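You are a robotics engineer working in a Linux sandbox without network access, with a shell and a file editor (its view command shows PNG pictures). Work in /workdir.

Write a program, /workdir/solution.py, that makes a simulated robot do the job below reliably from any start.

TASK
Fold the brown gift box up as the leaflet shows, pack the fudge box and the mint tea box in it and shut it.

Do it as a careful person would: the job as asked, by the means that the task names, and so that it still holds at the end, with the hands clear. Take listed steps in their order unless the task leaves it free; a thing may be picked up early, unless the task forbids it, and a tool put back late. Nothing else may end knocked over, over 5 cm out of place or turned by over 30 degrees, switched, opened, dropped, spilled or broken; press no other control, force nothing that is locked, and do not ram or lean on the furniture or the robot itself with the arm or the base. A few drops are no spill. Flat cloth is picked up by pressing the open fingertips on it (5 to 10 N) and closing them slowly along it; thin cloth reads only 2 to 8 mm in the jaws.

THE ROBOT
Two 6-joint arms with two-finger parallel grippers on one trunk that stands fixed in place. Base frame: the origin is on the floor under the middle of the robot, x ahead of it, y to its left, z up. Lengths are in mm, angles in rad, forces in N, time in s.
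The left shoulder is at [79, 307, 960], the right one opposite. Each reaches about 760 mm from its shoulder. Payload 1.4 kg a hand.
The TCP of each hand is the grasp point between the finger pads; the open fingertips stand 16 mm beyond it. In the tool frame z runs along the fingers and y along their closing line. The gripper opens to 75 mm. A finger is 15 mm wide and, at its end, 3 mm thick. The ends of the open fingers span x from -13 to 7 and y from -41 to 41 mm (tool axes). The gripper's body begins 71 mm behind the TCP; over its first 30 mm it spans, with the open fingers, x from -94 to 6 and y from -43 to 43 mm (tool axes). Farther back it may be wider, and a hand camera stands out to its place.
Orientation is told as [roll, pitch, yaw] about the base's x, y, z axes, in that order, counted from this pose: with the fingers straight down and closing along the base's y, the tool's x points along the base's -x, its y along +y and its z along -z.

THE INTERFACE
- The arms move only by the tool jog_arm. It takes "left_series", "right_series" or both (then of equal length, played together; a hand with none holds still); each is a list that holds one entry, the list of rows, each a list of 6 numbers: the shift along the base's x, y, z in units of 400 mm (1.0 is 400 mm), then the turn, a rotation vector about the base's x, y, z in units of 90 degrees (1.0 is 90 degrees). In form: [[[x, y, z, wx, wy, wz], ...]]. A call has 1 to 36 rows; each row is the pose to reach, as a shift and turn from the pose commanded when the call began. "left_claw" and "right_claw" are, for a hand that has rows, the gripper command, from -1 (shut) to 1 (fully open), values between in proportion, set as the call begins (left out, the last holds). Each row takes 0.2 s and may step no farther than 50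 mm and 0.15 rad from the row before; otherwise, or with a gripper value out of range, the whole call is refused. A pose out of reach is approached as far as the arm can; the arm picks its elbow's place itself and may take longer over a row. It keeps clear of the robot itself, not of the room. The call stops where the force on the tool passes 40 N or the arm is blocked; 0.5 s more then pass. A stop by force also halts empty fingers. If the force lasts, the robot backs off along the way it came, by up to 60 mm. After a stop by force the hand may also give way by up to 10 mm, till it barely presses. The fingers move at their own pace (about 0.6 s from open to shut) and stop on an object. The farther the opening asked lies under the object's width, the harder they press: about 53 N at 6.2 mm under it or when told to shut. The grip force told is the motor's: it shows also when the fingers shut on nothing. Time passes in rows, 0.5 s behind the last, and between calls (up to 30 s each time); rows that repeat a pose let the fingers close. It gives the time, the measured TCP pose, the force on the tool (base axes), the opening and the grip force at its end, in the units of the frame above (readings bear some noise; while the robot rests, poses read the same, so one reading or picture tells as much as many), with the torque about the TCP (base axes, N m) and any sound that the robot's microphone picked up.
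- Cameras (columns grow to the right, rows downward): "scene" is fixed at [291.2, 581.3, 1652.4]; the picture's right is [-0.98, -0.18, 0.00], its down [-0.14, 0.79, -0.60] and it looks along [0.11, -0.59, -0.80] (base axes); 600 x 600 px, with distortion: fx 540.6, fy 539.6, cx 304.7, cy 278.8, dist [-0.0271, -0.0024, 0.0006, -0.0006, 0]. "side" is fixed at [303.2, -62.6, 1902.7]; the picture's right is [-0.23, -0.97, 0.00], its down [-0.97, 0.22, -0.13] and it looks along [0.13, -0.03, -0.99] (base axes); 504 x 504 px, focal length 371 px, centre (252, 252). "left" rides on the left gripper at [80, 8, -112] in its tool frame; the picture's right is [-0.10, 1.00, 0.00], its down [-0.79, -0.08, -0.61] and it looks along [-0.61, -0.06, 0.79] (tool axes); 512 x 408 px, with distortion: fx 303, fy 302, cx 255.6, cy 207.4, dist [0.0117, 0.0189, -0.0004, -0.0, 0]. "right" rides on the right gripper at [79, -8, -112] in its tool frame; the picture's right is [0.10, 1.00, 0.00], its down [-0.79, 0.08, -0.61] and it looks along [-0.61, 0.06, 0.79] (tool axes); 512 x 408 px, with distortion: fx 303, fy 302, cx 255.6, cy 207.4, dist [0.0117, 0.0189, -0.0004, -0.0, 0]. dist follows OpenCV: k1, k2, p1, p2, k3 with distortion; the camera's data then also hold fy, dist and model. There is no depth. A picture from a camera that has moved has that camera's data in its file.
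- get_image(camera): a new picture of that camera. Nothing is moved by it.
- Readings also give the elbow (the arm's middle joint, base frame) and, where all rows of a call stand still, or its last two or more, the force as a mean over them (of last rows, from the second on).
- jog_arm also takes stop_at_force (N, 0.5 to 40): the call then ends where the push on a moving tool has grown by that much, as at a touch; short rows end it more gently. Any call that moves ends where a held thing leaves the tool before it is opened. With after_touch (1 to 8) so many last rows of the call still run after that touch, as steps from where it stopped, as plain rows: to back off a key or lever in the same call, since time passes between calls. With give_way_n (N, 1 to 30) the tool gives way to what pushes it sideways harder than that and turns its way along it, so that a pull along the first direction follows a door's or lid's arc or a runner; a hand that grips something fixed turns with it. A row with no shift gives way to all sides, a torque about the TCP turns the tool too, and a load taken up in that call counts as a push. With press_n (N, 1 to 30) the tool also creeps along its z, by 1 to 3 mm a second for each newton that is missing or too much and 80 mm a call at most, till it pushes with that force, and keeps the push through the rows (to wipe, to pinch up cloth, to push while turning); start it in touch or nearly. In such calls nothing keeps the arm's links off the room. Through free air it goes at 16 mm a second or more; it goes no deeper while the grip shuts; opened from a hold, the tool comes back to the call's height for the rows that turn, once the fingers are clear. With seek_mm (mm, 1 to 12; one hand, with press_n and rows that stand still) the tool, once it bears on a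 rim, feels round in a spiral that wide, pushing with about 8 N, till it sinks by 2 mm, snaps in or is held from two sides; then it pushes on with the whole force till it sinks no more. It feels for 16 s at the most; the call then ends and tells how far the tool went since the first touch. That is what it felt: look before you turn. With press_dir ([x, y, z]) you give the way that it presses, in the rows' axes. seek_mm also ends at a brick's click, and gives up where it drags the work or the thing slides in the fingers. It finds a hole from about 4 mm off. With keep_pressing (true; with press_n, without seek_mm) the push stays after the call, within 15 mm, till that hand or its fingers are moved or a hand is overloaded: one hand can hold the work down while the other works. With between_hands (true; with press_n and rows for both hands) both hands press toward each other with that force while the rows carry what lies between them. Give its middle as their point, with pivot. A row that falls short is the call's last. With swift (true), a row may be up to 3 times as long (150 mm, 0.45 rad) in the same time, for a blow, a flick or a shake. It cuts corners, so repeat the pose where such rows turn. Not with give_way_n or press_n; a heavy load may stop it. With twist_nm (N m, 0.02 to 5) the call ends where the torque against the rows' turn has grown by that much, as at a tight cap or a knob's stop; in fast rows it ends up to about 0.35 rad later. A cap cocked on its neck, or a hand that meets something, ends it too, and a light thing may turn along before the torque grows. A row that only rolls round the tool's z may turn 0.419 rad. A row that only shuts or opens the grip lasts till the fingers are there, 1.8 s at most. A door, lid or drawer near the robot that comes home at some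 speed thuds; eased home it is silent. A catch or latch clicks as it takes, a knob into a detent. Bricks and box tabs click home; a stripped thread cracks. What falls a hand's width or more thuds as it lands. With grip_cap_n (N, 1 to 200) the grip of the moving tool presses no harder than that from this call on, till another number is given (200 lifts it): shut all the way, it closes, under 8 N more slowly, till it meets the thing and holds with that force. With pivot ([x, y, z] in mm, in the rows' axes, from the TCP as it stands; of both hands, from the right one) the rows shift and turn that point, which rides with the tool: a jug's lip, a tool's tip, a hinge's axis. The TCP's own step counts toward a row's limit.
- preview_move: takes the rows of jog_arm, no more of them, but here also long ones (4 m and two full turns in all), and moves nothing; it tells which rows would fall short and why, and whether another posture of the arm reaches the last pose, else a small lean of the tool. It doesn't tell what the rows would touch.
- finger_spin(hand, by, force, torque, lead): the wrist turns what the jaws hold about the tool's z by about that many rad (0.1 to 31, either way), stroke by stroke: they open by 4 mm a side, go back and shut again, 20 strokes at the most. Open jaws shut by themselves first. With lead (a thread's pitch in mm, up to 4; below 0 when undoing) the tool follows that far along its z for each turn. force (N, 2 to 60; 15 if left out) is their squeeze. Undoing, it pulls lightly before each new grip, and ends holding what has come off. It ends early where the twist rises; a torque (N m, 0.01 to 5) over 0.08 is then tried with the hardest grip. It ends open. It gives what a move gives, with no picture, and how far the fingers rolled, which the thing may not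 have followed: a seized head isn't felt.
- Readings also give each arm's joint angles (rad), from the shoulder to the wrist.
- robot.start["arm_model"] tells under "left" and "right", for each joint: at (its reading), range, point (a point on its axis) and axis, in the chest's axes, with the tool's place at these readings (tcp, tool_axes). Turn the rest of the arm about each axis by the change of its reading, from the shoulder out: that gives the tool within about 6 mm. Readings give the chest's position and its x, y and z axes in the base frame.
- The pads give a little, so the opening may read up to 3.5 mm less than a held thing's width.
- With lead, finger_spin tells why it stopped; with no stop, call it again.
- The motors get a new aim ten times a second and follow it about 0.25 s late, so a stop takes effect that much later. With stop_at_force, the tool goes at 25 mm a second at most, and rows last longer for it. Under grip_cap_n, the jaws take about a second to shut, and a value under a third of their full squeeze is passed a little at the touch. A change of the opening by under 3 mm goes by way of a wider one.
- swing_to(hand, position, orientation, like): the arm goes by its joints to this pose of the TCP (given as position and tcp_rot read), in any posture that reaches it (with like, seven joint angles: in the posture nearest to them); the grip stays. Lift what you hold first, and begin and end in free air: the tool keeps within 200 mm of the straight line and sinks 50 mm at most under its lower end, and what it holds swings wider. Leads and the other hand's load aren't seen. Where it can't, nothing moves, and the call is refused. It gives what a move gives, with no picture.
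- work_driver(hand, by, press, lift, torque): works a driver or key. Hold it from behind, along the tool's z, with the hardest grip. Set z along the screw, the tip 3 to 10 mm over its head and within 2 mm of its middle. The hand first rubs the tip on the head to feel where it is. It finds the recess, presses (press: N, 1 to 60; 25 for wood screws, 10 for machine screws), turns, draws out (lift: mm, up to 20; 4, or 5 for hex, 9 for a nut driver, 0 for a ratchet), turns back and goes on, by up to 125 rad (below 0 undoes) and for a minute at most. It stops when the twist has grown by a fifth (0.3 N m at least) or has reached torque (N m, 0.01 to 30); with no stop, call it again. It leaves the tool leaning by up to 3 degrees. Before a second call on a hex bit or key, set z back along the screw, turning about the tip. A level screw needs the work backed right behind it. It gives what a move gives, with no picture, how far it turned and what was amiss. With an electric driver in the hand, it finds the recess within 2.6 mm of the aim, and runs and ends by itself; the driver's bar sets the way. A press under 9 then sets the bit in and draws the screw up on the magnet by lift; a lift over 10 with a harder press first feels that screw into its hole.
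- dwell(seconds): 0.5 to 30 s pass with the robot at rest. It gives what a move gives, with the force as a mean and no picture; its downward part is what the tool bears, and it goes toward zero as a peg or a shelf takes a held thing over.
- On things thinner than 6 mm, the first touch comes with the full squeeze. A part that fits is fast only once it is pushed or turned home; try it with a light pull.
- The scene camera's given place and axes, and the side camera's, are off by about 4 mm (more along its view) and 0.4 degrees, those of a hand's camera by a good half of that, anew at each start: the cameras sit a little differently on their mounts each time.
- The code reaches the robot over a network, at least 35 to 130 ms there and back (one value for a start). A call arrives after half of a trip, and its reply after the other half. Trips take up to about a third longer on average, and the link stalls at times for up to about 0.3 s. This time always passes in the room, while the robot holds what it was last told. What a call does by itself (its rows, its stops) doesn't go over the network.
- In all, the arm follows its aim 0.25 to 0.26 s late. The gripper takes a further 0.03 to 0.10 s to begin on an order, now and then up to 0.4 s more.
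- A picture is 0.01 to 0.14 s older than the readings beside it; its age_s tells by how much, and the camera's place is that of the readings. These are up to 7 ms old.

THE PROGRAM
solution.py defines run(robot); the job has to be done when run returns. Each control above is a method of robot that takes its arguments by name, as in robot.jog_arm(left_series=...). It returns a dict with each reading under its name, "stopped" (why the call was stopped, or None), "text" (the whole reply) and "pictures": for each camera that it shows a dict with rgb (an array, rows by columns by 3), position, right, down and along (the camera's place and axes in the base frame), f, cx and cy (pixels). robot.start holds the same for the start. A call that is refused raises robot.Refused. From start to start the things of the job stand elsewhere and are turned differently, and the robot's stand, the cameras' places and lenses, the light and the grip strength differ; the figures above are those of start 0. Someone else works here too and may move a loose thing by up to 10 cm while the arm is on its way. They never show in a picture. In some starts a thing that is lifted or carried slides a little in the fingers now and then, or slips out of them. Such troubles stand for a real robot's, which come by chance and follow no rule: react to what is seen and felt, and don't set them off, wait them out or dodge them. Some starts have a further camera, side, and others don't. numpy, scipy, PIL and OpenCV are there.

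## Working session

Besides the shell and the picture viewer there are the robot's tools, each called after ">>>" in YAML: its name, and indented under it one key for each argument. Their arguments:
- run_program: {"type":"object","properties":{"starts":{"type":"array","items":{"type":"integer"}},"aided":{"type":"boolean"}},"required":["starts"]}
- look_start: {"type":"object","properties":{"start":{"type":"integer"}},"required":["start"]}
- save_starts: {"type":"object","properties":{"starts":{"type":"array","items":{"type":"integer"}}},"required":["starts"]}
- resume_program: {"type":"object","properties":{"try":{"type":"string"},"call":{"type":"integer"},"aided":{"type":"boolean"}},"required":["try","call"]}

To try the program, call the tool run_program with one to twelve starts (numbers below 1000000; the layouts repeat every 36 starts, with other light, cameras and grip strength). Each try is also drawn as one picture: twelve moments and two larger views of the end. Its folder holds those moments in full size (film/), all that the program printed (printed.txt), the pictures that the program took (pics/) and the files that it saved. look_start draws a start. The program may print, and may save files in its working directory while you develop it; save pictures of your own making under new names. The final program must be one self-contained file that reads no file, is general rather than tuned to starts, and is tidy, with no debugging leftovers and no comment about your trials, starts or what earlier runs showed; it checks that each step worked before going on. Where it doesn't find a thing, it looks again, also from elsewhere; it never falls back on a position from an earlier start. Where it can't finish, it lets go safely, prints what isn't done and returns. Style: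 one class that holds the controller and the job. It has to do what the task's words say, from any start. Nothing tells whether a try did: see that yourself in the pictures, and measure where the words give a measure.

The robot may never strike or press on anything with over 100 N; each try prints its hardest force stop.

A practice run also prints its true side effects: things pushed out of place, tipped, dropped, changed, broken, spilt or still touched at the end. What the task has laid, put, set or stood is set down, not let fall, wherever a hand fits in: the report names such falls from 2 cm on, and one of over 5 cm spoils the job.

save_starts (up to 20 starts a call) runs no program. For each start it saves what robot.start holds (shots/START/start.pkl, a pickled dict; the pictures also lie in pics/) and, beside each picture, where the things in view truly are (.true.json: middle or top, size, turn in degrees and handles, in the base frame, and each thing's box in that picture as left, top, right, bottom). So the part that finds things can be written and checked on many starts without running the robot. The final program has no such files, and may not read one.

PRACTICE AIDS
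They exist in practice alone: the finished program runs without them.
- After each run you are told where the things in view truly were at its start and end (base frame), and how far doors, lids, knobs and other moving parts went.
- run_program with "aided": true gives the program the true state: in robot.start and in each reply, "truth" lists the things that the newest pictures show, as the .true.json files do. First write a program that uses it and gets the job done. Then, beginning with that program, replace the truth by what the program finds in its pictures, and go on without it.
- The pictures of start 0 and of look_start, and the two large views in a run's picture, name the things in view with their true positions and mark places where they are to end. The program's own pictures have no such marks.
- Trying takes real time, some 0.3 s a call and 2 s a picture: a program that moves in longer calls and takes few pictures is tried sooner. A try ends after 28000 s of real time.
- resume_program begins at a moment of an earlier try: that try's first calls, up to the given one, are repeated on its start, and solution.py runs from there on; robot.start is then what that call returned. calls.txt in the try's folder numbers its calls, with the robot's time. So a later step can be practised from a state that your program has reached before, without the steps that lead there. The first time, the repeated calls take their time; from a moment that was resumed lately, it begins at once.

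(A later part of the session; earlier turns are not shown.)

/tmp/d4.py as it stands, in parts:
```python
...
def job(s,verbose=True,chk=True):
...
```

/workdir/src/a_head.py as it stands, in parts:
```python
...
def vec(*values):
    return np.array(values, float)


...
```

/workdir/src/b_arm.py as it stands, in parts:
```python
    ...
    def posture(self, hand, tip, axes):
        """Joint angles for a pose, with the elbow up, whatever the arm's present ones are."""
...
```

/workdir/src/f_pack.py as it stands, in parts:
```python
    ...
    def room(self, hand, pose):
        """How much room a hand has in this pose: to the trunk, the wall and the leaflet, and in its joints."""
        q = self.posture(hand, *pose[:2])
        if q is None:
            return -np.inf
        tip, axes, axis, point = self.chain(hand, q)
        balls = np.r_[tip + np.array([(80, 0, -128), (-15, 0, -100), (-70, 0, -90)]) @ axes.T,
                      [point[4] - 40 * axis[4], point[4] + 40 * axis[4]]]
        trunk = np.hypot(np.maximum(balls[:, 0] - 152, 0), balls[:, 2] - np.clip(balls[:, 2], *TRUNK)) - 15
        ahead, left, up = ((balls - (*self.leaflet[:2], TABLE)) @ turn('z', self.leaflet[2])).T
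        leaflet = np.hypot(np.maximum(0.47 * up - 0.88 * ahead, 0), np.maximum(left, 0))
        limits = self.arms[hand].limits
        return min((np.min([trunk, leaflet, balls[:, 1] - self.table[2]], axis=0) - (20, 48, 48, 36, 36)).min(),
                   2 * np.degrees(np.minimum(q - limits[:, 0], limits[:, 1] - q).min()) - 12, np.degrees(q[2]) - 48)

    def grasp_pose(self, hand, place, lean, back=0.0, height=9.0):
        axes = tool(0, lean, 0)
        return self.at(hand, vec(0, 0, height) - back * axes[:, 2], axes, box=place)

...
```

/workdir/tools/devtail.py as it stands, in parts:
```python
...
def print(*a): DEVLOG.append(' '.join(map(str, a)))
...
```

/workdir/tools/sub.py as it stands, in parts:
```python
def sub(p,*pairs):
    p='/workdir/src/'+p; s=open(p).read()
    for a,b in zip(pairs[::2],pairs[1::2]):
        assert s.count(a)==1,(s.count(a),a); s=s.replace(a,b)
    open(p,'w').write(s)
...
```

```bash
cd /workdir && cat src/d_prep.py src/e_fold.py
```

```text
    # ------------------------------------------------------------------ getting ready

    def hover(self, place, y=0.0):
        """Both hands, open, to this place of the left hand and to its mirror image."""
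        self.swing({hand: self.at(hand, place[:3], tool(*place[3:]), box=(0, y, 0)) for hand in HANDS},
                   dict.fromkeys(HANDS, OPEN))

    def park(self, *hands):
        """Takes hands, by way of a height over the walls, to where they are clear of the box and see it."""
        ways = {}
        for hand in hands or HANDS:
            tip, axes, _ = self.true_pose(hand, self.arms[hand].aim)
            goal = self.at(hand, PARK[:3], tool(*PARK[3:]), box=(0, self.box[1], 0))
            ways[hand] = [(tip, axes, np.zeros(3)), (np.maximum(tip, (0, -np.inf, TABLE + 100)), axes, np.zeros(3)), goal]
        self.move(ways, step=40)

    def calibrate(self):
        """Finds the flat blank and learns from it where the cameras and the fingertips truly are."""
        def look_from(place):
            self.hover(place)
            return [self.look(name) for name in (*HANDS, *self.fixed)]

        for arm in self.arms.values():
            arm.errors, arm.doubt, arm.camera_shift = np.zeros(len(HIDDEN)), np.diag(HIDDEN ** 2.0), np.zeros(3)
        for place in SURVEY:
            views = look_from(place)
            if self.find_blank(views) > 0.55:
                break
        else:
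            raise RuntimeError('the blank is not to be seen')
        self.align_fixed(views[2:])
        good, sightings = {hand: [] for hand in HANDS}, {hand: [] for hand in HANDS}
        for spot in CALIBRATION:
            self.hover(spot, 0.6 * self.box[1])
            for view in map(self.look, HANDS):
                if self.learn_errors(view, sightings[view.name]):
                    good[view.name].append(view)
        self.trace(f'good {[len(seen) for seen in good.values()]}')
        before, views = self.box, look_from(place)
        self.find_blank(views)
        if np.abs(self.box - before).max() > 6 or min(map(len, good.values())) < 5:
            raise RuntimeError('the pictures of the blank do not agree')
        for hand in HANDS:
            self.learn_fingertips(hand, good[hand])
        self.map_room(views + good['left'][2:] + good['right'][2:])

    # ------------------------------------------------------------------ holding and moving the box

    def touch(self, hand, point, axes, way, push=(0, 0, 0), gap=0.0, box=None):
        """The pose in which the fingers' end, coming along this way, just meets a point."""
        corners = np.array([(x, s * (gap / 2 + 3), 0) for x in (-8, 6) for s in (1, -1)]) @ axes.T
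        weights = np.exp(corners @ unit(way) / 1.5)
        return self.at(hand, point - weights @ corners / weights.sum(), axes, push, box)

    def pad(self, hand, point, axes, finger, push=(0, 0, 0), gap=OPEN):
        """The pose in which the end of one finger's pad is at a point; finger is 1 or -1 along the tool's y."""
        return self.at(hand, point - axes[:, 1] * finger * gap / 2, axes, push)

    def hold(self, hand, spot, axes, force=20.0, above=60):
        """Sets a shut hand on the card from above and leaves it pressing there."""
        def pose(height, push=0.0):
            return self.touch(hand, vec(*spot, 3) - axes[:, 2] * (height - 3), axes, DOWN, push * DOWN)

        self.move({hand: [pose(above), pose(12)]}, gaps={hand: 0})
        self.move({hand: [pose(3), pose(3, force)]}, step=5)

    def feel_table(self, hand, pose):
        """Goes to a pose in which a finger should just touch the table, presses lightly and learns where it does."""
        tip, axes, _ = pose
        self.move({hand: [(tip + (0, 0, 10), axes, np.zeros(3)), pose, (tip, axes, 6 * DOWN)]}, step=12, rest=1)
        self.arms[hand].rise += np.clip(self.true_pose(hand)[0][2] - tip[2], -8, 8)
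        self.trace(f'felt {self.arms[hand].rise:.1f}')

    def check_card(self, hand):
        if not 0.8 < self.gap(hand) < 8:
            raise RuntimeError(f'the {hand} hand has no card between its fingers')

    def grip_card(self, hand):
        """Shuts a hand on a wall or a flap, slowly, so that the box is not jerked into line with the fingers."""
        self.grip({hand: 12}, rows=1)
        self.grip({hand: 0}, rows=3, grip_cap_n=5)
        self.grip({hand: 0}, rows=3, grip_cap_n=200)
        self.check_card(hand)

    def miss(self, hand):
        """Where a fingertip is, from where it should be."""
        return self.true_pose(hand)[0] - self.true_pose(hand, self.arms[hand].aim)[0]

    def astray(self, hand):
        return np.linalg.norm(self.miss(hand))

    def draw_back(self, hand, way, **options):
        """Ends a hand's push and draws it back along its fingers."""
        tip, axes, _ = self.true_pose(hand, self.arms[hand].aim)
        self.move({hand: [(tip - back * axes[:, 2], axes, np.zeros(3)) for back in (0, 15, way)]}, **options)

    def lift(self, hand, height=60, **options):
        """Takes a hand straight up."""
        tip, axes, _ = self.true_pose(hand, self.arms[hand].aim)
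        self.move({hand: [(tip, axes, np.zeros(3)), (tip + (0, 0, height), axes, np.zeros(3))]}, **options)

    def drag(self, goal, force=7.0, above=60):
        """Slides the blank to a new pose under two fingertips."""
        def pose(hand, spot, box, height=3.0, push=0.0):
            point = turn('z', box[2]) @ vec(*spot, height) + (*box[:2], 0)
            return self.touch(hand, point * (1, SIDE[hand], 1), tool(22, 8, -75), DOWN, push * DOWN, box=np.zeros(3))

        def cost(hand, spot):
            x, y, _ = middle = (self.box + goal) / 2
            room = min(20, *(self.room(hand, pose(hand, spot, box)) for box in (self.box, goal)))
            return np.linalg.norm(pose(hand, spot, middle)[0][:2] - (max(x, 350), y + SIDE[hand] * 220)) - 8 * room

        def poses(*where):
            return {hand: pose(hand, spots[hand], *where) for hand in HANDS}

        def ways(*stages):
            return {hand: [stage[hand] for stage in stages] for hand in HANDS}

        flat = SPOTS[:2] if any(self.angles.values()) else SPOTS
        spots = {hand: min(flat, key=lambda spot: cost(hand, spot)) for hand in HANDS}
        self.move(ways(poses(self.box, above), poses(self.box, 12)), gaps=dict.fromkeys(HANDS, 0))
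        self.move(ways(poses(self.box, 3), poses(self.box, 3, force)), step=5)
        stages = []
        for before, box in zip(np.linspace(self.box, goal, 7), np.linspace(self.box, goal, 7)[1:]):
            start, stage = poses(before, 3), poses(box, 3, force)
            stages.append({hand: (tip, axes, push + 0.4 * force * (tip - start[hand][0]) / (np.linalg.norm(tip - start[hand][0]) + 1))
                           for hand, (tip, axes, push) in stage.items()})
        self.move(ways(*stages), step=12)
        for _ in range(3):
            misses = {hand: (tip - self.true_pose(hand)[0]) * (1, 1, 0) for hand, (tip, _, _) in stages[-1].items()}
            self.trace('drag')
            if max(map(np.linalg.norm, misses.values())) < 4:
                break
            self.move({hand: (self.true_pose(hand, self.arms[hand].aim)[0] + misses[hand], *stages[-1][hand][1:])
                       for hand in HANDS}, step=8, rest=1)
        self.move(ways(poses(goal, 3, force), poses(goal, 3), poses(goal, 15), poses(goal, above)), step=15)
        self.box = np.array(goal, float)

    # ------------------------------------------------------------------ folding

    def trace(self, tag):
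        pass

    def pinch_up(self, hand, hinge, edge, axes, angle=50, press=21.0, above=60):
        """Pinches a flat flap between its hinge and its free edge and rocks the hand, which bends the flap up."""
        hinge, edge = vec(*hinge, 3), vec(*edge, 3)
        along, width = unit(edge - hinge), np.linalg.norm(edge - hinge)
        foot = edge - (OPEN - 6) * along

        def pose(degrees, height=0.0, force=0.0, gap=OPEN):
            rock = expm(np.cross(along, -DOWN) * np.radians(degrees - tilt))
            return self.at(hand, foot + rock @ along * gap / 2 - height * DOWN, rock @ axes, force * DOWN)

        for tilt in (2.0, 2.8, 1.0, 2.0, 3.3, 0.3):
            self.move({hand: [pose(0, above), pose(0, 35)]}, gaps={hand: OPEN}, grip_cap_n=200)
            self.measure(by=hand)
            self.move({hand: [pose(0, 10), pose(0, 5), pose(0), pose(0, 0, press)]}, step=8, rest=1)
            self.grip({hand: 0}, rows=5, grip_cap_n=14)
            gap = self.gap(hand)
            self.trace('pinched')
            if gap > width - 4:
                self.move({hand: [pose(degrees, 0, press, gap) for degrees in np.linspace(0, angle, 9)[1:]]},
                          step=8, slips=True)
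                self.trace('rocked')
            if self.gap(hand) > width - 8 and gap > width - 4:
                self.move({hand: [pose(angle, 0, 4), pose(angle - 6, 0, 2), pose(angle - 12, 8), pose(angle - 25, above)]},
                          step=15, gaps={hand: OPEN}, grip_cap_n=200)
                self.renew_command()
                return
            self.lift(hand, 25, gaps={hand: self.gap(hand) + 4})
            self.renew_command()
        raise RuntimeError('a flap could not be lifted')

    def fold_front_wall(self):
        def pose(angle, pushing=True, offset=(0, 0, 0)):
            fold = turn('y', angle)
            radius = np.interp(angle, (20, 45, 70, 90), (61, 55, 52, 44))
            sink = np.interp(angle, (20, 45, 70, 85), (15, 10, 4, 0))
            force = np.interp(angle, (20, 50, 135, 146), (3.5, 4.5, 7, 10)) * pushing
            way = turn('y', np.interp(angle, (20, 40, 70, 146), (90, 70, 70, 140)))[:, 2]
            return self.touch('right', vec(-64, 55, 1.5) + fold @ vec(-radius, 0, -1.5 - sink) + offset,
                              tool(28, np.interp(angle, (20, 50, 130), (5, 15, 25)), -90), way, force * way)

        holding = tool(33, -5, -90)
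        self.move({'right': pose(20, False, (-12, 0, 90)), 'left': self.at('left', (38, 85, 80), holding)},
                  gaps=dict.fromkeys(HANDS, 0))
        self.hold('left', (38, 35), holding, 18)
        self.measure('front wall', by='right')
        if self.angles['front wall'] < 15:
            raise RuntimeError('the front wall lies too flat to get under it')
        start = np.clip(self.angles['front wall'], 20, 45)
        self.move({'right': [pose(start, False, (-12, 0, z)) for z in (40, 15, 7, 0)]}, step=20)
        for angles in ([start], np.linspace(start, 55, 5)[1:], (65, 75, 90), (100, 110, 120), (130, 138, 146)):
            self.move({'right': [pose(angle) for angle in angles]}, step=8, rest=1)
            self.trace(angles[-1])
            if self.astray('right') > 28:
                raise RuntimeError('the front wall does not give way')
        self.wait(6)
        self.move({'right': [pose(angle, False) for angle in (120, 100, 80, 70)] + [pose(70, False, (0, 0, 70))]}, step=15)
        self.lift('left', 90)
        self.angles.update({'front wall': 86, 'floor': ROCKED})

    def fold_back_wall(self):
        def gripping(angle, out=0.0, slant=26):
            fold = turn('y', -angle)
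            ear = fold @ turn('x', np.interp(angle, (35, 70, 115, 160), (8, 0, 0, -22)))
            axes = ear @ turn('z', -slant) @ tool(90)
            return self.at('left', vec(64, 100, 1.5) + ear @ vec(42, 40 + out, 0), axes)

        def under(back, height):
            axes = turn('z', -min(26, self.box[2] + 2)) @ turn('y', 4) @ tool(62)
            return self.pad('left', vec(104 + back * sin(26), 140 + back * cos(26), height), axes, 1, gap=44)

        holding = tool(30, 10, -90)
        self.swing({'left': under(45, 60)}, {'left': 44})
        self.move({'right': self.at('right', (0, 100, 100), holding)}, gaps={'right': 0})
        self.hold('right', (15, 45), holding, 12)
        self.angles['floor'] = 0
        self.measure('back wall', 'left back ear')
        self.feel_table('left', under(42, 2.5))
        self.move({'left': [under(42, 9), under(30, 7.5), under(0, 8)]}, step=12)
        self.trace(14)
        self.move({'left': gripping(35)}, step=12, rest=3, gaps={'left': 0})
        self.trace(35)
        self.check_card('left')
        self.park('right')
        start, goal = self.box.copy(), vec(410, -45, 7)
        for angles in ((45, 55, 65, 75, 85, 95), (105, 115, 125), (135, 145, 152, 160)):
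            way = []
            for angle in angles:
                self.box = start + np.clip((angle - 65) / 60, 0, 1) * (goal - start)
                way.append(gripping(angle))
            self.move({'left': way}, step=12, rest=1)
            self.trace(angle)
        self.wait(6)
        start, goal, way = self.box.copy(), vec(390, 0, 0), []
        for angle in (145, 130, 110, 95, 88):
            self.box = start + np.clip((140 - angle) / 45, 0, 1) * (goal - start)
            way.append(gripping(angle))
        self.move({'left': way}, step=15)
        self.angles['back wall'] = 86
        self.grip({'left': 42})
        self.move({'left': [gripping(88, 30, 28), gripping(88, 60, 45)]})
        self.trace(75)

    def hold_front_wall(self, hand, place):
        """Grips the front wall from above, slides the box to this place and holds it down there."""
        axes = tool(33, 0, -90)

        def pose(back, press=0.0):
            return self.at(hand, vec(-65, 45, 35) - axes[:, 2] * back, axes, press * DOWN)

        self.move({hand: [pose(110), pose(55)]}, gaps={hand: 56})
        self.move({hand: pose(0)}, step=15)
        self.grip_card(hand)
        self.box = np.array(place, float)
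        self.move({hand: [pose(0), pose(0, 11)]}, step=10)
        self.trace('held')

    def hold_back_ear(self, hand):
        """Grips a folded back ear lightly and presses it down on the floor, which stands the back wall upright."""
        def pose(wall, back=0.0, press=0.0):
            axes = tool(-2, 0.75 * wall - 37, 0)
            return self.at(hand, vec(64, 100, 1.5) + turn('y', -wall) @ vec(37, 0, 48) - axes[:, 2] * back, axes, press * DOWN)

        self.move({hand: [pose(70, 100), pose(70, 50)]}, gaps={hand: 50})
        self.move({hand: pose(70)}, step=15)
        self.grip({hand: 0.6}, rows=4)
        self.trace('ear gripped')
        self.move({hand: [pose(82, 0, 2), pose(91, 0, 4), pose(91, 0, 16)]}, step=6, rest=1)
        self.trace('ear held')

    def let_go(self, hand, gap=45):
        """Ends a hand's push, opens it and draws it back along its fingers."""
        tip, axes, _ = self.true_pose(hand, self.arms[hand].aim)
        self.move({hand: (tip, axes, np.zeros(3))})
        self.grip({hand: gap}, rows=2)
        self.move({hand: (tip - 80 * axes[:, 2], axes, np.zeros(3))}, step=20)

    def sweep(self, hand, hinge, leans, force, far, way_in=((0, 70, 90), (0, 45, 25))):
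        """Sweeps a flap far inward about an upright hinge with a shut hand, so that it comes to rest square."""
        s = np.sign(hinge[0])

        def pose(angle, pushing=True, offset=(0, 0, 0)):
            axes = tool(*(np.interp(angle, (0, 90, 150), row) for row in leans))
            way = vec(-s * cos(angle), -sin(angle), 0)
            point = hinge + 44 * vec(-s * sin(angle), cos(angle), 0) - 1.5 * way + offset
            point[2] = min(point[2], 160)
            return self.touch(hand, point, axes, way, pushing * np.interp(angle, (0, 150), (0, force)) * way)

        self.move({hand: [pose(-50, False, offset) for offset in way_in]}, gaps={hand: 0})
        self.move({hand: [pose(angle) for angle in (-50, -25, 0, 25, 50, 75)]}, step=12)
        self.trace('half')
        self.move({hand: [pose(angle) for angle in np.linspace(95, far, 4)]}, step=10, rest=1)
        self.trace('far')
        self.wait(5)
        self.move({hand: [pose(angle, False) for angle in (125, 95, 65)] + [pose(65, False, (0, 50, 70))]}, step=15)
        self.trace('left')

    def fold_ear(self, hand, wall):
        if wall == 'back':
            self.sweep(hand, vec(65, 100, 24), ((45, 45, 45), (30, 33, 35), (20, 20, 34)), 2.2, 152,
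                       way_in=((22, 70, 80), (22, 45, 8), (22, 10, 0)))
        else:
            self.sweep(hand, vec(-65, 100, 24), ((28, 40, 42), (20, 12, -5), (-90, -85, -75)), 2.2, 152)
        self.angles[f'{hand} {wall} ear'] = 90

    def side_point(self, outer, roll, reach):
        """A point on the inner wall's outside, and the way into the card there; roll is the turn from the outer wall."""
        top, inner = outer + roll / 4, outer + roll
        way = vec(0, -sin(inner), cos(inner))
        return vec(0, 103.3 + 65 * cos(outer) + 6.7 * cos(top) + reach * cos(inner),
                   1.5 + 65 * sin(outer) + 6.7 * sin(top) + reach * sin(inner)) - 1.5 * way, way

    def raise_side(self, hand):
        """Stands a side's outer wall up."""
        def pose(radius, angle, out, force=0.0):
            way = vec(0, -sin(angle), cos(angle))
            point = vec(0, 103.3 + radius * cos(angle), 1.5 + radius * sin(angle)) - 1.5 * way
            return self.touch(hand, point, tool(out, 25, 0), way, force * way)

        def low(v, z, out=55):
            return self.touch(hand, vec(0, v, z), tool(out, 25, 0), DOWN)

        self.move({hand: [low(265, 50), low(262, 25)]}, gaps={hand: 0})
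        self.measure(hand + ' inner wall', by=hand)
        self.feel_table(hand, low(258, 0))
        self.move({hand: [low(258, 7), low(245, 6), low(222, 6)]}, step=10)
        self.move({hand: [pose(118, 10, 55), pose(117, 20, 55, 1), pose(115, 35, 52, 1), pose(113, 50, 48, 1),
                          pose(111, 62, 45, 1), pose(109, 74, 42, 1)]}, step=12, rest=4)
        self.trace('lifted')
        self.move({hand: [pose(110, 50, 48), pose(110, 28, 55), pose(100, 14, 55), pose(76, 16, 55)]}, step=15, rest=1)
        self.trace('deep')
        self.move({hand: [pose(74, angle, 58 - angle / 5, 0.5 + angle / 60) for angle in (25, 40, 55, 70, 85, 98)]}, step=10, rest=1)
        self.trace('up')
        self.wait(5)
        self.move({hand: [pose(74, angle, 58 - angle / 5) for angle in (80, 60, 45)] + [pose(115, 48, 40)]}, step=20)
        self.trace('rests')
        self.angles[hand + ' outer wall'] = 50

    def roll_side(self, hand):
        """Rolls the inner wall over with one finger while the other backs the outer wall, and presses it home."""
        def pose(outer, roll, out, gap, back=0.0):
            point, way = self.side_point(outer, roll, 47)
            axes = tool(out, np.interp(roll, (60, 150), (28, 45)), 0)
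            return self.pad(hand, point + (15, 0, 0) - (back + np.interp(roll, (30, 100), (3, 0))) * way, axes, -1, gap=gap)

        def backing(v, z, out):
            return self.pad(hand, vec(15, v, z), tool(out, 28, 0), 1, gap=66)

        if self.angles[hand + ' inner wall'] < 50:
            self.move({hand: pose(50, 21, 38, OPEN, 20)}, gaps={hand: OPEN})
            self.move({hand: [pose(50, 21, 38, OPEN), pose(90, 35, 32, OPEN), pose(92, 60, 30, OPEN)]}, step=10)
        else:
            self.move({hand: backing(185, 60, 45)}, gaps={hand: 66})
            self.move({hand: [backing(150, 32, 45), backing(125, 40, 45), backing(105, 48, 42)]}, step=10)
        self.trace('roll 60')
        for roll, out, gap in (90, 26, 66), (120, 10, 50), (150, 0, 32), (170, 0, 17):
            self.move({hand: [pose(90, roll - 12, out + 4, gap), pose(90, roll, out, gap)]}, step=8, gaps={hand: gap}, rest=1)
            self.trace(f'roll {roll}')
            if self.astray(hand) > 24 or self.gap(hand) > gap + 8:
                raise RuntimeError('the side wall does not roll over')
            self.angles.update({hand + ' wall top': 0.2 * roll, hand + ' inner wall': 0.45 * roll})

    def press_home(self, hand):
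        """Presses a rolled side wall down with the gripper's throat, squeezing it lightly, till its tabs click in."""
        def astride(top, press=0.0):
            axes = tool(0, 45, 0)
            return self.at(hand, vec(-32, 100, top) - axes @ THROAT, axes, press * DOWN)

        self.move({hand: astride(76)}, gaps={hand: 9.3}, rest=2)
        self.box[1] += SIDE[hand] * (self.place_of(hand)[1] - 100)
        self.trace('loose')
        self.arms[hand].bears = THROAT
        for press, gap in ((16, 9.3), (26, 9.3), (32, 9.3), (32, 8.6), (32, 10.5), (35, 8.0), (37, 9.3), (37, 10.5)):
            with suppress(RuntimeError):
                self.move({hand: astride(69, press)}, step=4, gaps={hand: gap}, rest=4, tries=1)
            self.trace(f'press {press} {gap}')
            if self.clicks >= 2:
                break
        self.move({hand: astride(69)})
        self.arms[hand].bears = np.zeros(3)
        self.grip({hand: 30})
        self.lift(hand, 80)
        if self.clicks < 2:
            raise RuntimeError('its tabs did not click home')
        self.angles.update({'back wall': 88, 'front wall': 88, f'{hand} outer wall': 90, f'{hand} wall top': 80,
                            f'{hand} inner wall': 100})
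        self.trace('free')
```

```bash
cd /workdir && cat /tmp/d4.py; echo ------; cat /tmp/d5.py; echo -----; cat tools/chk.py; echo ----; cat tools/final.py; echo; cat tools/build.py
```

```text
"""dry run of the job on a layout"""
import sys; sys.path.insert(0,'/workdir/tools')
from chk import *
LAY=pickle.load(open('/workdir/tools/lay.pkl','rb'))
def job(s,verbose=True,chk=True):
    box,table,leaflet,items=LAY[s]; g=dry(14); g.robot.Refused=KeyError
    g=watch(g,verbose) if chk else g; g.measure=lambda *a,**k:1.0
    g.box=box.copy(); g.table=table; g.leaflet=leaflet if s!=28 else vec(590,-15,-5); T={k:v.copy() for k,v in items.items()}
    g.gap=lambda h:67.; g.trace=lambda t:None; g.renew_command=lambda:None; g.look_at_table=lambda:[0]; g.shows=lambda *a:1
    g.items=T; g.find_item=lambda n,v:None; g.look=lambda n:None; g.fit_item=lambda n,v,c,x,s:(x,1.); g.check_grip=g.check_card=lambda *a:None
    g.in_hand=lambda *a:vec(0,0,-9)
    def li(h,n): g.move({h: g.at(h, (-10, 25, 135), tool(5, 10, -90))}); return np.zeros((2,3))
    g.look_inside=li; ph=g.press_home
    def p(h):
        try: ph(h)
        except RuntimeError as e:
            if 'click' not in str(e): raise
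        g.angles.update({'back wall': 88, 'front wall': 88, f'{h} outer wall': 90, f'{h} wall top': 80,f'{h} inner wall': 100})
    g.press_home=p; g.hover(S.PARK); return g
if __name__=='__main__':
    g=job(int(sys.argv[1]))
    for st in g.steps()[1:]:
        print('==',st[0],g.robot.rows*.2); st[1](*st[2:])
    print(g.robot.rows*.2)
------
import sys; sys.path.insert(0,'/tmp')
from d4 import *
for s in map(int,sys.argv[1:]):
    g=job(s,chk=False); log=[]
    st,dr,dn=g.store,g.drag,g.turn_near
    def store(h,n,spot): log.append(f'{n[0]}{g.items[n].round().astype(int)}->{spot[:2].astype(int)}'); st(h,n,spot)
    def drag(p): log.append(f'D{p.round().astype(int)}'); dr(p)
    def near(h,n):
        p=g.items[n].copy(); log.append("near"); dn(h,n); b=np.degrees(np.arctan2(abs(p[1])-289,p[0]-76)); g.items[n]=vec(p[0]-18,p[1],b+0.25*((p[2]-b+90)%180-90))
    g.store,g.drag,g.turn_near=store,drag,near
    try:
        g.lay_blank(); log.append('|'); g.box=S.SIDES_PLACE.copy(); g.angles.update({k:90 for k in g.angles if 'lid' not in k and k not in('floor','tuck flap')})
        for h,n in zip(S.HANDS,S.ITEMS): g.pack_item(h,n)
    except RuntimeError as e: import traceback; log.append(f'ERR {e} '+str([f.name for f in traceback.extract_tb(e.__traceback__)][1:]))
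    print(s,' '.join(log),flush=True)
-----
"""offline clearance checks and drawings"""
from dev import *
from scipy.spatial import cKDTree, ConvexHull
vec,tool,turn,cos,sin,unit=S.vec,S.tool,S.turn,S.cos,S.sin,S.unit
def hullpts(P,d=4):
    H=ConvexHull(P,qhull_options='QJ'); out=[]
    for t in H.simplices:
        a,b,c=P[t]; n=int(max(np.linalg.norm(b-a),np.linalg.norm(c-a),np.linalg.norm(c-b))/d)+1
        i,j=np.meshgrid(np.arange(n+1),np.arange(n+1)); m=i+j<=n
        out.append(a+np.outer(i[m]/n,b-a)+np.outer(j[m]/n,c-a))
    return np.unique(np.round(np.vstack(out)/2)*2,axis=0)
F=S.FINGER
FS=[np.r_[F*(1,0,1),F][[0,1,2,k,6,7,8,9,k+7,13]] for k in (2,)]+[np.array([(x,y*t,z) for x,t,z in ((7,12,-40),(-42,12,-40),(-66,17,-57),(-94,22,-66),(-94,22,-87),(7,22,-87)) for y in (0,1)],float)]
FS[0]=np.array([(x,y*t,z) for x,t,z in ((7,3,0),(-8,3,0),(-42,12,-40),(7,12,-40)) for y in (0,1)],float)
FP=np.vstack([hullpts(f) for f in FS]); BODY=np.array([(x,y,z) for x in (-94,6) for y in (-43,43) for z in (-87,-112)],float); BP=hullpts(BODY,6)
def parts(g,hand,q,gap):
    tip,axes,_=g.true_pose(hand,q); _,_,axis,point=g.chain(hand,q); W=lambda P:tip+P@axes.T
    out={}
    for s,n in ((1,'f+'),(-1,'f-')):
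        P=FP*(1,s,1)+(0,s*gap/2,0); far=P[:,2]<-14
        out[n]=(W(P[far]),0); out['tip'+n[1]]=(W(P[~far]),0)
    out['body']=(W(BP),0)
    wrist,cam=W(vec(-44,0,-125)),W(vec(80,0,-128))
    elbow=point[2]+55*unit(np.cross(point[3]-point[2],axis[2])*np.sign(axis[2]@np.cross(point[2]-point[1],point[3]-point[2])))
    for n,a,b,r in (('upper',point[1],point[2],42),('fore',elbow,point[3],36),('j4',point[3],point[4],36),('wrist',point[4],W(vec(-44,0,-140)),33),('stalk',wrist,cam,5),('cam',cam,cam,16),('j5',point[4]-40*axis[4],point[4]+42*axis[4],35)):
        out[n]=(np.linspace(a,b,12),r)
    return out
def polypts(P,d=3):
    n=np.cross(P[1]-P[0],P[2]-P[0]); e1=unit(P[1]-P[0]); e2=unit(np.cross(n,e1)); Q=np.c_[(P-P[0])@e1,(P-P[0])@e2].astype(np.float32)
    G=np.array([(x,y) for x in np.arange(Q[:,0].min(),Q[:,0].max(),d) for y in np.arange(Q[:,1].min(),Q[:,1].max(),d) if cv2.pointPolygonTest(Q,(float(x),float(y)),False)>=0]).reshape(-1,2)
    return np.vstack([P[0]+np.outer(G[:,0],e1)+np.outer(G[:,1],e2),np.linspace(P,np.roll(P,-1,0),40).reshape(-1,3)])
def sh(n): return ''.join(w[0].upper() if w in S.HANDS else w[:2] for w in n.split())
LOC={}
def panelpts(g,angles):
    out={}
    for (n,pn),P in zip(S.PANELS.items(),g.panels(angles=angles)):
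        O=np.c_[np.array(pn[3],float),np.zeros(len(P))]
        if n not in LOC: LOC[n]=polypts(O)
        A=np.linalg.lstsq(np.c_[O[:,:2],np.ones(len(O))],P,rcond=None)[0]
        out[n]=np.c_[LOC[n][:,:2],np.ones(len(LOC[n]))]@A
    return out
def trunk(X): return np.linalg.norm(np.clip(np.c_[X[:,0]-150,np.abs(X[:,2]-825)-15,np.abs(X[:,1])-450],0,None),axis=1).min()
FRAMES=[]
def check(g,tag,poses,angles=None,lim=6,qs=None,draw=True):
    """poses: hand -> (pose, gap)"""
    msg=[];P={};Q={}
    for h,(pose,gap) in poses.items():
        q=qs[h] if qs else g.posture(h,*pose[:2])
        if q is None: msg.append(f'{h} UNREACHABLE'); continue
        L=g.arms[h].limits; m=np.degrees(np.minimum(q-L[:,0],L[:,1]-q)); msg.append(f'{h[0]} j{m.argmin()+1}:{m.min():.0f}')
        P[h]=parts(g,h,q,gap); Q[h]=(q,gap)
    pp={n:cKDTree(x) for n,x in panelpts(g,angles).items()}
    for h,ps in P.items():
        for n,(X,r) in ps.items():
            z=X[:,2].min()-r-740
            if z<lim and not (n[:3]=='tip' and z>-2.5): msg.append(f'{h[0]}.{n}/table {z:.0f}')
            for pn,T in pp.items():
                d=T.query(X,distance_upper_bound=r+lim+2)[0].min()-r-1.5
                if d<lim: msg.append(f'{h[0]}.{n}/{sh(pn)} {d:.0f}')
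            d=trunk(X)-r
            if d<30 and n not in('upper',): msg.append(f'{h[0]}.{n}/trunk {d:.0f}')
    if len(P)==2:
        best=min((cKDTree(X).query(Y)[0].min()-r-s,n,m) for n,(X,r) in P['left'].items() for m,(Y,s) in P['right'].items())
        if best[0]<50: msg.append(f'ARMS {best[1]}/{best[2]} {best[0]:.0f}')
    print(tag,'|',', '.join(msg))
    if draw: FRAMES.append((tag,g.box.copy(),g.panels(angles=angles),P))
def render(frames=None,views=((-60,25),),w=400,cols=4,span=620,path='/workdir/v/a.png'):
    ims=[]
    for tag,box,polys,P in frames or FRAMES:
        for az,el in views:
            d=turn('z',box[2]+az)@vec(cos(el),0,-sin(el)); r=unit(np.cross(d,(0,0,1))); up=np.cross(r,d); c=vec(box[0],box[1],830); k=w/span
            pr=lambda X:np.c_[(X-c)@r*k+w/2,w*.4-(X-c)@up*k]
            im=np.full((int(w*.75),w,3),235,np.uint8); items=[]
            for p in polys: items.append(((p.mean(0)-c)@d+(300 if p[:,2].max()<745 else 0),'p',p,None))
            for h,ps in P.items():
                for n,(X,rad) in ps.items():
                    if n in('upper',): continue
                    items.append(((X.mean(0)-c)@d,'s',X,(rad,(160,90,60) if h=='left' else (60,60,170))))
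            for _,t,X,e in sorted(items,key=lambda x:-x[0]):
                ov=im.copy()
                if t=='p': q=pr(X).astype(np.int32); cv2.fillPoly(ov,[q],(120,170,210)); col=(40,70,110)
                else:
                    q=pr(X); col=e[1]
                    if e[0]: q=(q[:,None]+e[0]*k*np.c_[np.cos(np.arange(0,6.3,.4)),np.sin(np.arange(0,6.3,.4))]).reshape(-1,2)
                    q=cv2.convexHull(q.astype(np.int32)); cv2.fillPoly(ov,[q],tuple(x+60 for x in col))
                im=cv2.addWeighted(im,.35,ov,.65,0); cv2.polylines(im,[q],True,col,1,cv2.LINE_AA)
            cv2.putText(im,tag,(4,14),0,.45,(0,0,0)); ims.append(im)
    sheet(ims,cols,path=path)

def watch(g,verbose=True,panels=True):
    """checks every call of a dry run: joint margins, trunk, other arm (aimed and commanded poses), panels"""
    play=g.play; gaps={h:g.gap(h) for h in S.HANDS}; g.calls=0; g.warn=[]
    def cmd(h,q,push): return q+push@g.true_pose(h,q)[2][:3]/S.STIFFNESS
    def thin(ps): return {n:(X if r else X[::4],r) for n,(X,r) in ps.items()}
    def p2(paths,gp=None,**o):
        gaps.update(gp or {}); n=len(next(iter(paths.values()))); worst={}; hit={}
        pp={k:cKDTree(x) for k,x in panelpts(g,None).items()} if panels else {}
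        def note(k,d,w):
            if d<worst.get(k,(1e9,))[0]: worst[k]=(d,w)
        for i in sorted({*range(0,n,2),n-1}):
            st={h:paths[h][i] if h in paths else (g.arms[h].aim,g.arms[h].push) for h in S.HANDS}
            for kind in ('aim','cmd'):
                if kind=='cmd' and not any(np.any(p) for _,p in st.values()): continue
                Q={h:q if kind=='aim' else cmd(h,q,p) for h,(q,p) in st.items()}; P={h:thin(parts(g,h,Q[h],gaps[h])) for h in Q}
                for h in paths:
                    L=g.arms[h].limits; m=np.degrees(np.minimum(Q[h]-L[:,0],L[:,1]-Q[h])); note('joint',m.min(),f'{h[0]}{m.argmin()+1}')
                    for nm,(X,r) in P[h].items():
                        if nm!='upper': note('trunk',trunk(X)-r,f'{h[0]}.{nm}/{kind}')
                        if kind=='aim':
                            if nm[:3]!='tip': note('table',X[:,2].min()-r-740,f'{h[0]}.{nm}')
                            for pn,T in pp.items():
                                d=T.query(X,distance_upper_bound=r+8)[0].min()-r-1.5
                                if d<3 and nm[:3]!='tip': hit[f'{h[0]}.{nm}/{sh(pn)}']=1
                A={h:(np.vstack([X for X,r in P[h].values()]),np.concatenate([[r]*len(X) for X,r in P[h].values()]),sum([[k]*len(X) for k,(X,r) in P[h].items()],[])) for h in P}
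                from scipy.spatial.distance import cdist
                D=cdist(A['left'][0],A['right'][0])-A['left'][1][:,None]-A['right'][1]; a,b=np.unravel_index(D.argmin(),D.shape); note('arms',D[a,b],f"{A['left'][2][a]}/{A['right'][2][b]}/{kind}")
        play(paths,gp,**o); g.calls+=1
        lim=dict(joint=8,trunk=32,table=4,arms=30); msg=[f'{k} {d:.0f} {w}' for k,(d,w) in worst.items() if d<lim[k]]+list(hit)
        if msg:
            fr=sys._getframe(1); names=[]
            while fr and len(names)<3:
                if fr.f_code.co_name not in('move','swing','<module>'): names.append(fr.f_code.co_name)
                fr=fr.f_back
            g.warn.append(msg)
            if verbose: print(f'call {g.calls}','<'.join(names[:2]),':',', '.join(msg))
    g.play=p2; g.measure=lambda *a,**k:1.0
    def frame(tag,angles=None): FRAMES.append((tag,g.box.copy(),g.panels(angles=angles),{h:parts(g,h,g.arms[h].aim,gaps[h]) for h in S.HANDS}))
    g.frame=frame; return g
def drawparts(g,v,im,hands=S.HANDS,k=1):
    for h in hands:
        for n,(X,r) in parts(g,h,g.joints(h),g.gap(h)).items():
            q,d=g.project(v,X)
            if d.min()<30: continue
            if r: q=(q[:,None]+(r*v.focal[0]/d)[:,None,None]*np.c_[np.cos(np.arange(0,6.3,.3)),np.sin(np.arange(0,6.3,.3))]).reshape(-1,2)
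            cv2.polylines(im,[cv2.convexHull((q*k).astype(np.int32))],True,(0,255,255),1,cv2.LINE_AA)
    return im

from scipy.spatial.distance import cdist
def cloud(g,h,pose,gap,cmd=False,q=None):
    q=g.posture(h,*pose[:2]) if q is None else q
    if q is None: return None
    if cmd: q=q+pose[2]@g.true_pose(h,q)[2][:3]/S.STIFFNESS
    L=g.arms[h].limits; ps={n:(X if r else X[::6],r) for n,(X,r) in parts(g,h,q,gap).items() if n!='upper'}
    return types.SimpleNamespace(q=q,X=np.vstack([X for X,r in ps.values()]),r=np.concatenate([[r]*len(X) for X,r in ps.values()]),n=np.array(sum([[k]*len(X) for k,(X,r) in ps.items()],[])),margin=np.degrees(np.minimum(q-L[:,0],L[:,1]-q)).min())
def apart(a,b): return (cdist(a.X,b.X)-a.r[:,None]-b.r).min()
def ctrunk(a): return (np.linalg.norm(np.clip(np.c_[a.X[:,0]-150,np.abs(a.X[:,2]-825)-15,np.abs(a.X[:,1])-450],0,None),axis=1)-a.r).min()
def ctable(a): m=~np.char.startswith(a.n,'tip'); return (a.X[m,2]-a.r[m]).min()-740
def cpanel(a,T,skiptip=False):
    m=~np.char.startswith(a.n,'tip') if skiptip else slice(None); return (T.query(a.X[m])[0]-a.r[m]).min()-1.5
----
"""final.py -> the clean solution.py"""
import glob,re,ast
src=''.join(open(f).read() for f in sorted(glob.glob('/workdir/src/[a-y]_*.py')))
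src=src.replace("    def trace(self, tag):\n        pass\n\n","")
src=re.sub(r"^ +self\.trace\(.*\)\n","",src,flags=re.M)
src=src.replace("self.items[name], fit = self.fit_item(name, view, lambda x: self.item_corners(name, x, 3)","self.items[name], _ = self.fit_item(name, view, lambda x: self.item_corners(name, x, 3)")
src=re.sub(r"([^\n])\n(    # -{20})",r"\1\n\n\2",src)
src+="\n\ndef run(robot):\n    GiftBoxPacker(robot).run()\n"
assert 'trace' not in src
tree=ast.parse(src); open('/workdir/solution.py','w').write(src)
words=re.findall(r'\w+',src)
for node in ast.walk(tree):
    if isinstance(node,ast.FunctionDef):
        if words.count(node.name)==1 and node.name!='__init__': print('unused function',node.name)
        names=[n for n in ast.walk(node) if isinstance(n,ast.Name)]
        loads={n.id for n in names if isinstance(n.ctx,ast.Load)}
        for x in {n.id for n in names if isinstance(n.ctx,ast.Store)}|{a.arg for a in node.args.args}:
            if x not in loads and x not in('_','self'): print('unused name',node.name,x)
for node in tree.body:
    if isinstance(node,ast.Assign):
        for n in ast.walk(node.targets[0]):
            if isinstance(n,ast.Name) and words.count(n.id)==1: print('unused constant',n.id)
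print(src.count('\n'),'lines, longest',max(map(len,src.split('\n'))),', over 125:',sum(len(l)>125 for l in src.split('\n')))

"""build.py EXPERIMENT [RUN_DIR_PREFIX MARK]... -> solution.py (dev)"""
import sys,glob,pickle,zlib,base64,os
src=''.join(open(f).read() for f in sorted(glob.glob('/workdir/src/[a-y]_*.py')))
res={}
for run,mark in zip(sys.argv[2::2],sys.argv[3::2]):
    d=f'/workdir/runs/{run}'
    if not os.path.isdir(d): d=sorted(glob.glob(d+'*'))[0]
    m=pickle.load(open(d+'/log.pkl','rb'))['marks'][mark]
    t=pickle.loads(m[1])['reading']['time_s']
    res[t]=base64.b64encode(zlib.compress(pickle.dumps(m))).decode(); print('resume',d.split('/')[-1],'call',m[0],'t',t)
out=src+open('/workdir/tools/devtail.py').read()+f'\nRESUME = {res!r}\n'+open(f'/workdir/exp/{sys.argv[1]}.py').read()
compile(out,'s','exec'); open('/workdir/solution.py','w').write(out)
```

```bash
cd /workdir && cp -r src /tmp/src_087 && python3 tools/build.py all >/dev/null && (time python3 /tmp/d5.py $(seq 0 35) > /tmp/d5_before.txt) 2>&1 | grep real
python3 - <<'E'
import sys; sys.path.insert(0,'/workdir/tools')
from sub import *
sub('f_pack.py','''        limits = self.arms[hand].limits
        return min((np.min([trunk, leaflet, balls[:, 1] - self.table[2]], axis=0) - (20, 48, 48, 36, 36)).min(),
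                   2 * np.degrees(np.minimum(q - limits[:, 0], limits[:, 1] - q).min()) - 12, np.degrees(q[2]) - 48)
''','''        limits, elbow = self.arms[hand].limits, np.degrees(q[2])
        return min((np.min([trunk, leaflet, balls[:, 1] - self.table[2]], axis=0) - (20, 48, 48, 36, 36)).min(),
                   2 * np.degrees(np.minimum(q - limits[:, 0], limits[:, 1] - q).min()) - 12, elbow - 48, 2 * (145 - elbow))
''')
E
python3 tools/build.py all >/dev/null && python3 /tmp/d5.py $(seq 0 35) > /tmp/d5_after.txt; diff /tmp/d5_before.txt /tmp/d5_after.txt; echo; cat /tmp/d5_after.txt
```

```text
real	3m33.839s
2,3c2,3
< 1 f[536 290 -54]->[500 425] D[358  35  25] |
< 2 f[356 313 -23]->[380 425] m[ 397 -330  -53]->[ 380 -425] D[358  35  25] |
---
> 1 f[536 290 -54]->[500 425] D[358  35  25] | m[ 236 -504  -81]->[ 380 -505]
> 2 f[356 313 -23]->[420 425] m[ 397 -330  -53]->[ 420 -425] D[358  35  25] |
11c11
< 10 f[330 394  41]->[380 425] m[ 400 -264  -23]->[ 380 -425] D[358  35  25] |
---
> 10 f[330 394  41]->[380 465] m[ 400 -264  -23]->[ 420 -425] D[358  35  25] |
13c13
< 12 f[377 242 -47]->[380 425] m[ 356 -399   58]->[ 380 -425] D[358  35  25] |
---
> 12 f[377 242 -47]->[420 425] m[ 356 -399   58]->[ 420 -425] D[358  35  25] |
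15c15
< 14 D[358  35  25] | f[209 333  -4]->[380 325] m[ 247 -374  -35]->[ 380 -365]
---
> 14 D[358  35  25] | f[209 333  -4]->[380 465] m[ 247 -374  -35]->[ 380 -465]
17,18c17,18
< 16 f[410 310 -37]->[420 425] D[358  35  25] |
< 17 f[323 254 -54]->[380 425] D[358  35  25] | m[ 261 -462  -34]->[ 380 -465]
---
> 16 f[410 310 -37]->[420 425] D[358  35  25] | m[ 272 -233   82]->[ 460 -325]
> 17 f[323 254 -54]->[420 425] D[358  35  25] | m[ 261 -462  -34]->[ 380 -465]
21,23c21,23
< 20 f[450 238 -35]->[460 425] D[358  35  25] |
< 21 f[410 326 -30]->[420 425] m[ 344 -316   88]->[ 380 -425] D[358  35  25] |
< 22 f[509 391  36]->[500 425] D[358  35  25] |
---
> 20 f[450 238 -35]->[460 425] D[358  35  25] | m[ 267 -459  -67]->[ 380 -465]
> 21 f[410 326 -30]->[420 425] m[ 344 -316   88]->[ 420 -425] D[358  35  25] |
> 22 f[509 391  36]->[500 425] D[358  35  25] | m[ 273 -235   61]->[ 460 -325]
26c26
< 25 f[382 287  -5]->[380 425] D[358  35  25] |
---
> 25 f[382 287  -5]->[420 425] D[358  35  25] |
28,29c28,29
< 27 f[286 289  69]->[380 425] D[366  -7   1] D[358  35  25] |
< 28 D[290 110 -85] D[290 110 -46] D[290 110  -8] D[290 110  30] D[355  60  30] | m[ 250 -340  -45]->[ 380 -345]
---
> 27 f[286 289  69]->[420 425] D[366  -7   1] D[358  35  25] |
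> 28 D[290 110 -85] D[290 110 -46] D[290 110  -8] D[290 110  30] D[355  60  30] | m[ 250 -340  -45]->[ 420 -385]
31,33c31,33
< 30 f[542 283 -53]->[500 425] m[ 316 -291   -8]->[ 380 -425] D[358  35  25] |
< 31 f[362 352  20]->[380 425] m[ 338 -282  -31]->[ 380 -425] D[358  35  25] |
< 32 m[ 296 -254    6]->[ 380 -425] D[358  35  25] | f[636 338  76]->[500 345] near
---
> 30 f[542 283 -53]->[500 425] m[ 316 -291   -8]->[ 420 -425] D[358  35  25] |
> 31 f[362 352  20]->[420 425] m[ 338 -282  -31]->[ 420 -425] D[358  35  25] |
> 32 m[ 296 -254    6]->[ 420 -425] D[358  35  25] | f[636 338  76]->[500 345] near
35c35
< 34 f[284 217  22]->[380 425] D[358  35  25] |
---
> 34 f[284 217  22]->[420 425] D[358  35  25] |

0 f[576 158 -78]->[500 425] D[358  35  25] |
1 f[536 290 -54]->[500 425] D[358  35  25] | m[ 236 -504  -81]->[ 380 -505]
2 f[356 313 -23]->[420 425] m[ 397 -330  -53]->[ 420 -425] D[358  35  25] |
3 f[479 410 -79]->[460 425] m[ 450 -286   29]->[ 460 -425] D[327 103   7] D[355  60  30] |
4 m[ 538 -272  -41]->[ 500 -425] D[358  35  25] |
5 m[ 481 -359   46]->[ 500 -425] D[408   1  -1] D[358  35  25] | f[693 220 -70]->[500 325] near f[675 220 -22]->[500 325]
6 f[459 365  72]->[460 425] m[ 497 -298   76]->[ 500 -425] D[358  35  25] |
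7 f[448 362 -26]->[460 425] m[ 463 -243  -78]->[ 460 -425] D[358  35  25] |
8 m[ 451 -321    7]->[ 460 -425] D[358  35  25] |
9 f[533 368  -9]->[500 425] m[ 417 -338  -21]->[ 420 -425] D[358  35  25] |
10 f[330 394  41]->[380 465] m[ 400 -264  -23]->[ 420 -425] D[358  35  25] |
11 f[417 340  -6]->[420 425] m[ 465 -266  -53]->[ 460 -425] D[358  35  25] |
12 f[377 242 -47]->[420 425] m[ 356 -399   58]->[ 420 -425] D[358  35  25] |
13 f[472 282  70]->[460 425] m[ 417 -381  -62]->[ 420 -425] D[358  35  25] |
14 D[358  35  25] | f[209 333  -4]->[380 465] m[ 247 -374  -35]->[ 380 -465]
15 m[ 452 -168  -66]->[ 500 -405] D[358  35  25] |
16 f[410 310 -37]->[420 425] D[358  35  25] | m[ 272 -233   82]->[ 460 -325]
17 f[323 254 -54]->[420 425] D[358  35  25] | m[ 261 -462  -34]->[ 380 -465]
18 f[584 173 -66]->[500 425] D[358  35  25] |
19 f[620 135  -9]->[500 425] D[358  35  25] |
20 f[450 238 -35]->[460 425] D[358  35  25] | m[ 267 -459  -67]->[ 380 -465]
21 f[410 326 -30]->[420 425] m[ 344 -316   88]->[ 420 -425] D[358  35  25] |
22 f[509 391  36]->[500 425] D[358  35  25] | m[ 273 -235   61]->[ 460 -325]
23 f[680 230 -62]->[500 425] near f[662 230 -20]->[500 425] D[358  35  25] |
24 f[515 403 -86]->[500 425] m[ 340 -227  -38]->[ 500 -405] D[358  35  25] |
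25 f[382 287  -5]->[420 425] D[358  35  25] |
26 D[358  35  25] |
27 f[286 289  69]->[420 425] D[366  -7   1] D[358  35  25] |
28 D[290 110 -85] D[290 110 -46] D[290 110  -8] D[290 110  30] D[355  60  30] | m[ 250 -340  -45]->[ 420 -385]
29 f[542 251  32]->[500 425] D[358  35  25] |
30 f[542 283 -53]->[500 425] m[ 316 -291   -8]->[ 420 -425] D[358  35  25] |
31 f[362 352  20]->[420 425] m[ 338 -282  -31]->[ 420 -425] D[358  35  25] |
32 m[ 296 -254    6]->[ 420 -425] D[358  35  25] | f[636 338  76]->[500 345] near
33 m[ 454 -134   13]->[ 460 -425] D[358  35  25] |
34 f[284 217  22]->[420 425] D[358  35  25] |
35 f[534 337  31]->[500 425] D[358  35  25] |
```

```bash
cd /workdir && cat > /tmp/e1.py <<'E'
import sys; sys.path.insert(0,'/tmp')
from d4 import *
g=job(0,chk=False)
def el(h,place,lean):
    out=[]
    for off in ((0,9),(70,9),(70,45),(0,35)):
        q=g.posture(h,*g.grasp_pose(h,place,lean,*off)[:2]); out.append(None if q is None else round(np.degrees(q[2])))
    return out
for h,p in (('right',(236,-504,-81)),('right',(272,-233,82)),('right',(267,-459,-67)),('right',(273,-235,61)),('left',(380,425,0)),('left',(420,425,0)),('left',(380,325,0)),('left',(380,465,0)),('left',(209,333,-4)),('right',(247,-374,-35))):
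    for yaw in (p[2]+90)%180+vec(-270,-90,90):
        if abs(yaw)<115: print(h,p,yaw,{l:el(h,vec(p[0],p[1],yaw),l) for l in (30,15,0)})
E
python3 /tmp/e1.py; grep -l "robot's body" runs/0[5-8]*/dev.txt runs/0[5-8]*/printed.txt 2>/dev/null | head -20; ls -d runs/0[5-8]*start{16,20,22,52,56,58,1,37} 2>/dev/null
```

```text
right (236, -504, -81) -81.0 {30: [153, 153, 148, 151], 15: [140, 137, 132, 138], 0: [125, 120, 116, 124]}
right (236, -504, -81) 99.0 {30: [None, None, None, None], 15: [None, None, None, None], 0: [None, None, None, None]}
right (272, -233, 82) -98.0 {30: [None, None, None, None], 15: [None, None, None, None], 0: [150, 143, 138, 148]}
right (272, -233, 82) 82.0 {30: [153, 147, 142, 151], 15: [149, 143, 138, 147], 0: [141, 135, 131, 139]}
right (267, -459, -67) -67.0 {30: [156, 155, 150, 154], 15: [142, 139, 134, 140], 0: [127, 122, 118, 126]}
right (267, -459, -67) 113.0 {30: [None, None, None, None], 15: [None, None, None, None], 0: [None, None, None, None]}
right (273, -235, 61) 61.0 {30: [160, 156, 150, 158], 15: [150, 146, 140, 148], 0: [138, 133, 128, 137]}
left (380, 425, 0) 0.0 {30: [138, 141, 136, 136], 15: [121, 121, 116, 120], 0: [103, 98, 94, 102]}
left (420, 425, 0) 0.0 {30: [128, 133, 129, 127], 15: [111, 111, 107, 110], 0: [90, 85, 81, 89]}
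left (380, 325, 0) 0.0 {30: [145, 148, 144, 144], 15: [128, 127, 123, 126], 0: [109, 104, 100, 108]}
left (380, 465, 0) 0.0 {30: [132, 135, 131, 131], 15: [117, 116, 112, 115], 0: [98, 93, 89, 97]}
left (209, 333, -4) -4.0 {30: [None, 172, 164, None], 15: [167, 160, 154, 164], 0: [153, 146, 141, 151]}
right (247, -374, -35) -35.0 {30: [171, 168, 161, 169], 15: [157, 153, 147, 154], 0: [141, 135, 131, 140]}
runs/056_start28/dev.txt
runs/056_start9/dev.txt
runs/057_start14/dev.txt
runs/079_start28/dev.txt
runs/081_start10/dev.txt
runs/085_start37/dev.txt
runs/056_start1
runs/056_start22
runs/057_start22
runs/071_start1
runs/076_start1
runs/081_start16
runs/081_start20
runs/083_start16
runs/083_start20
runs/085_start37
runs/087_start37
```

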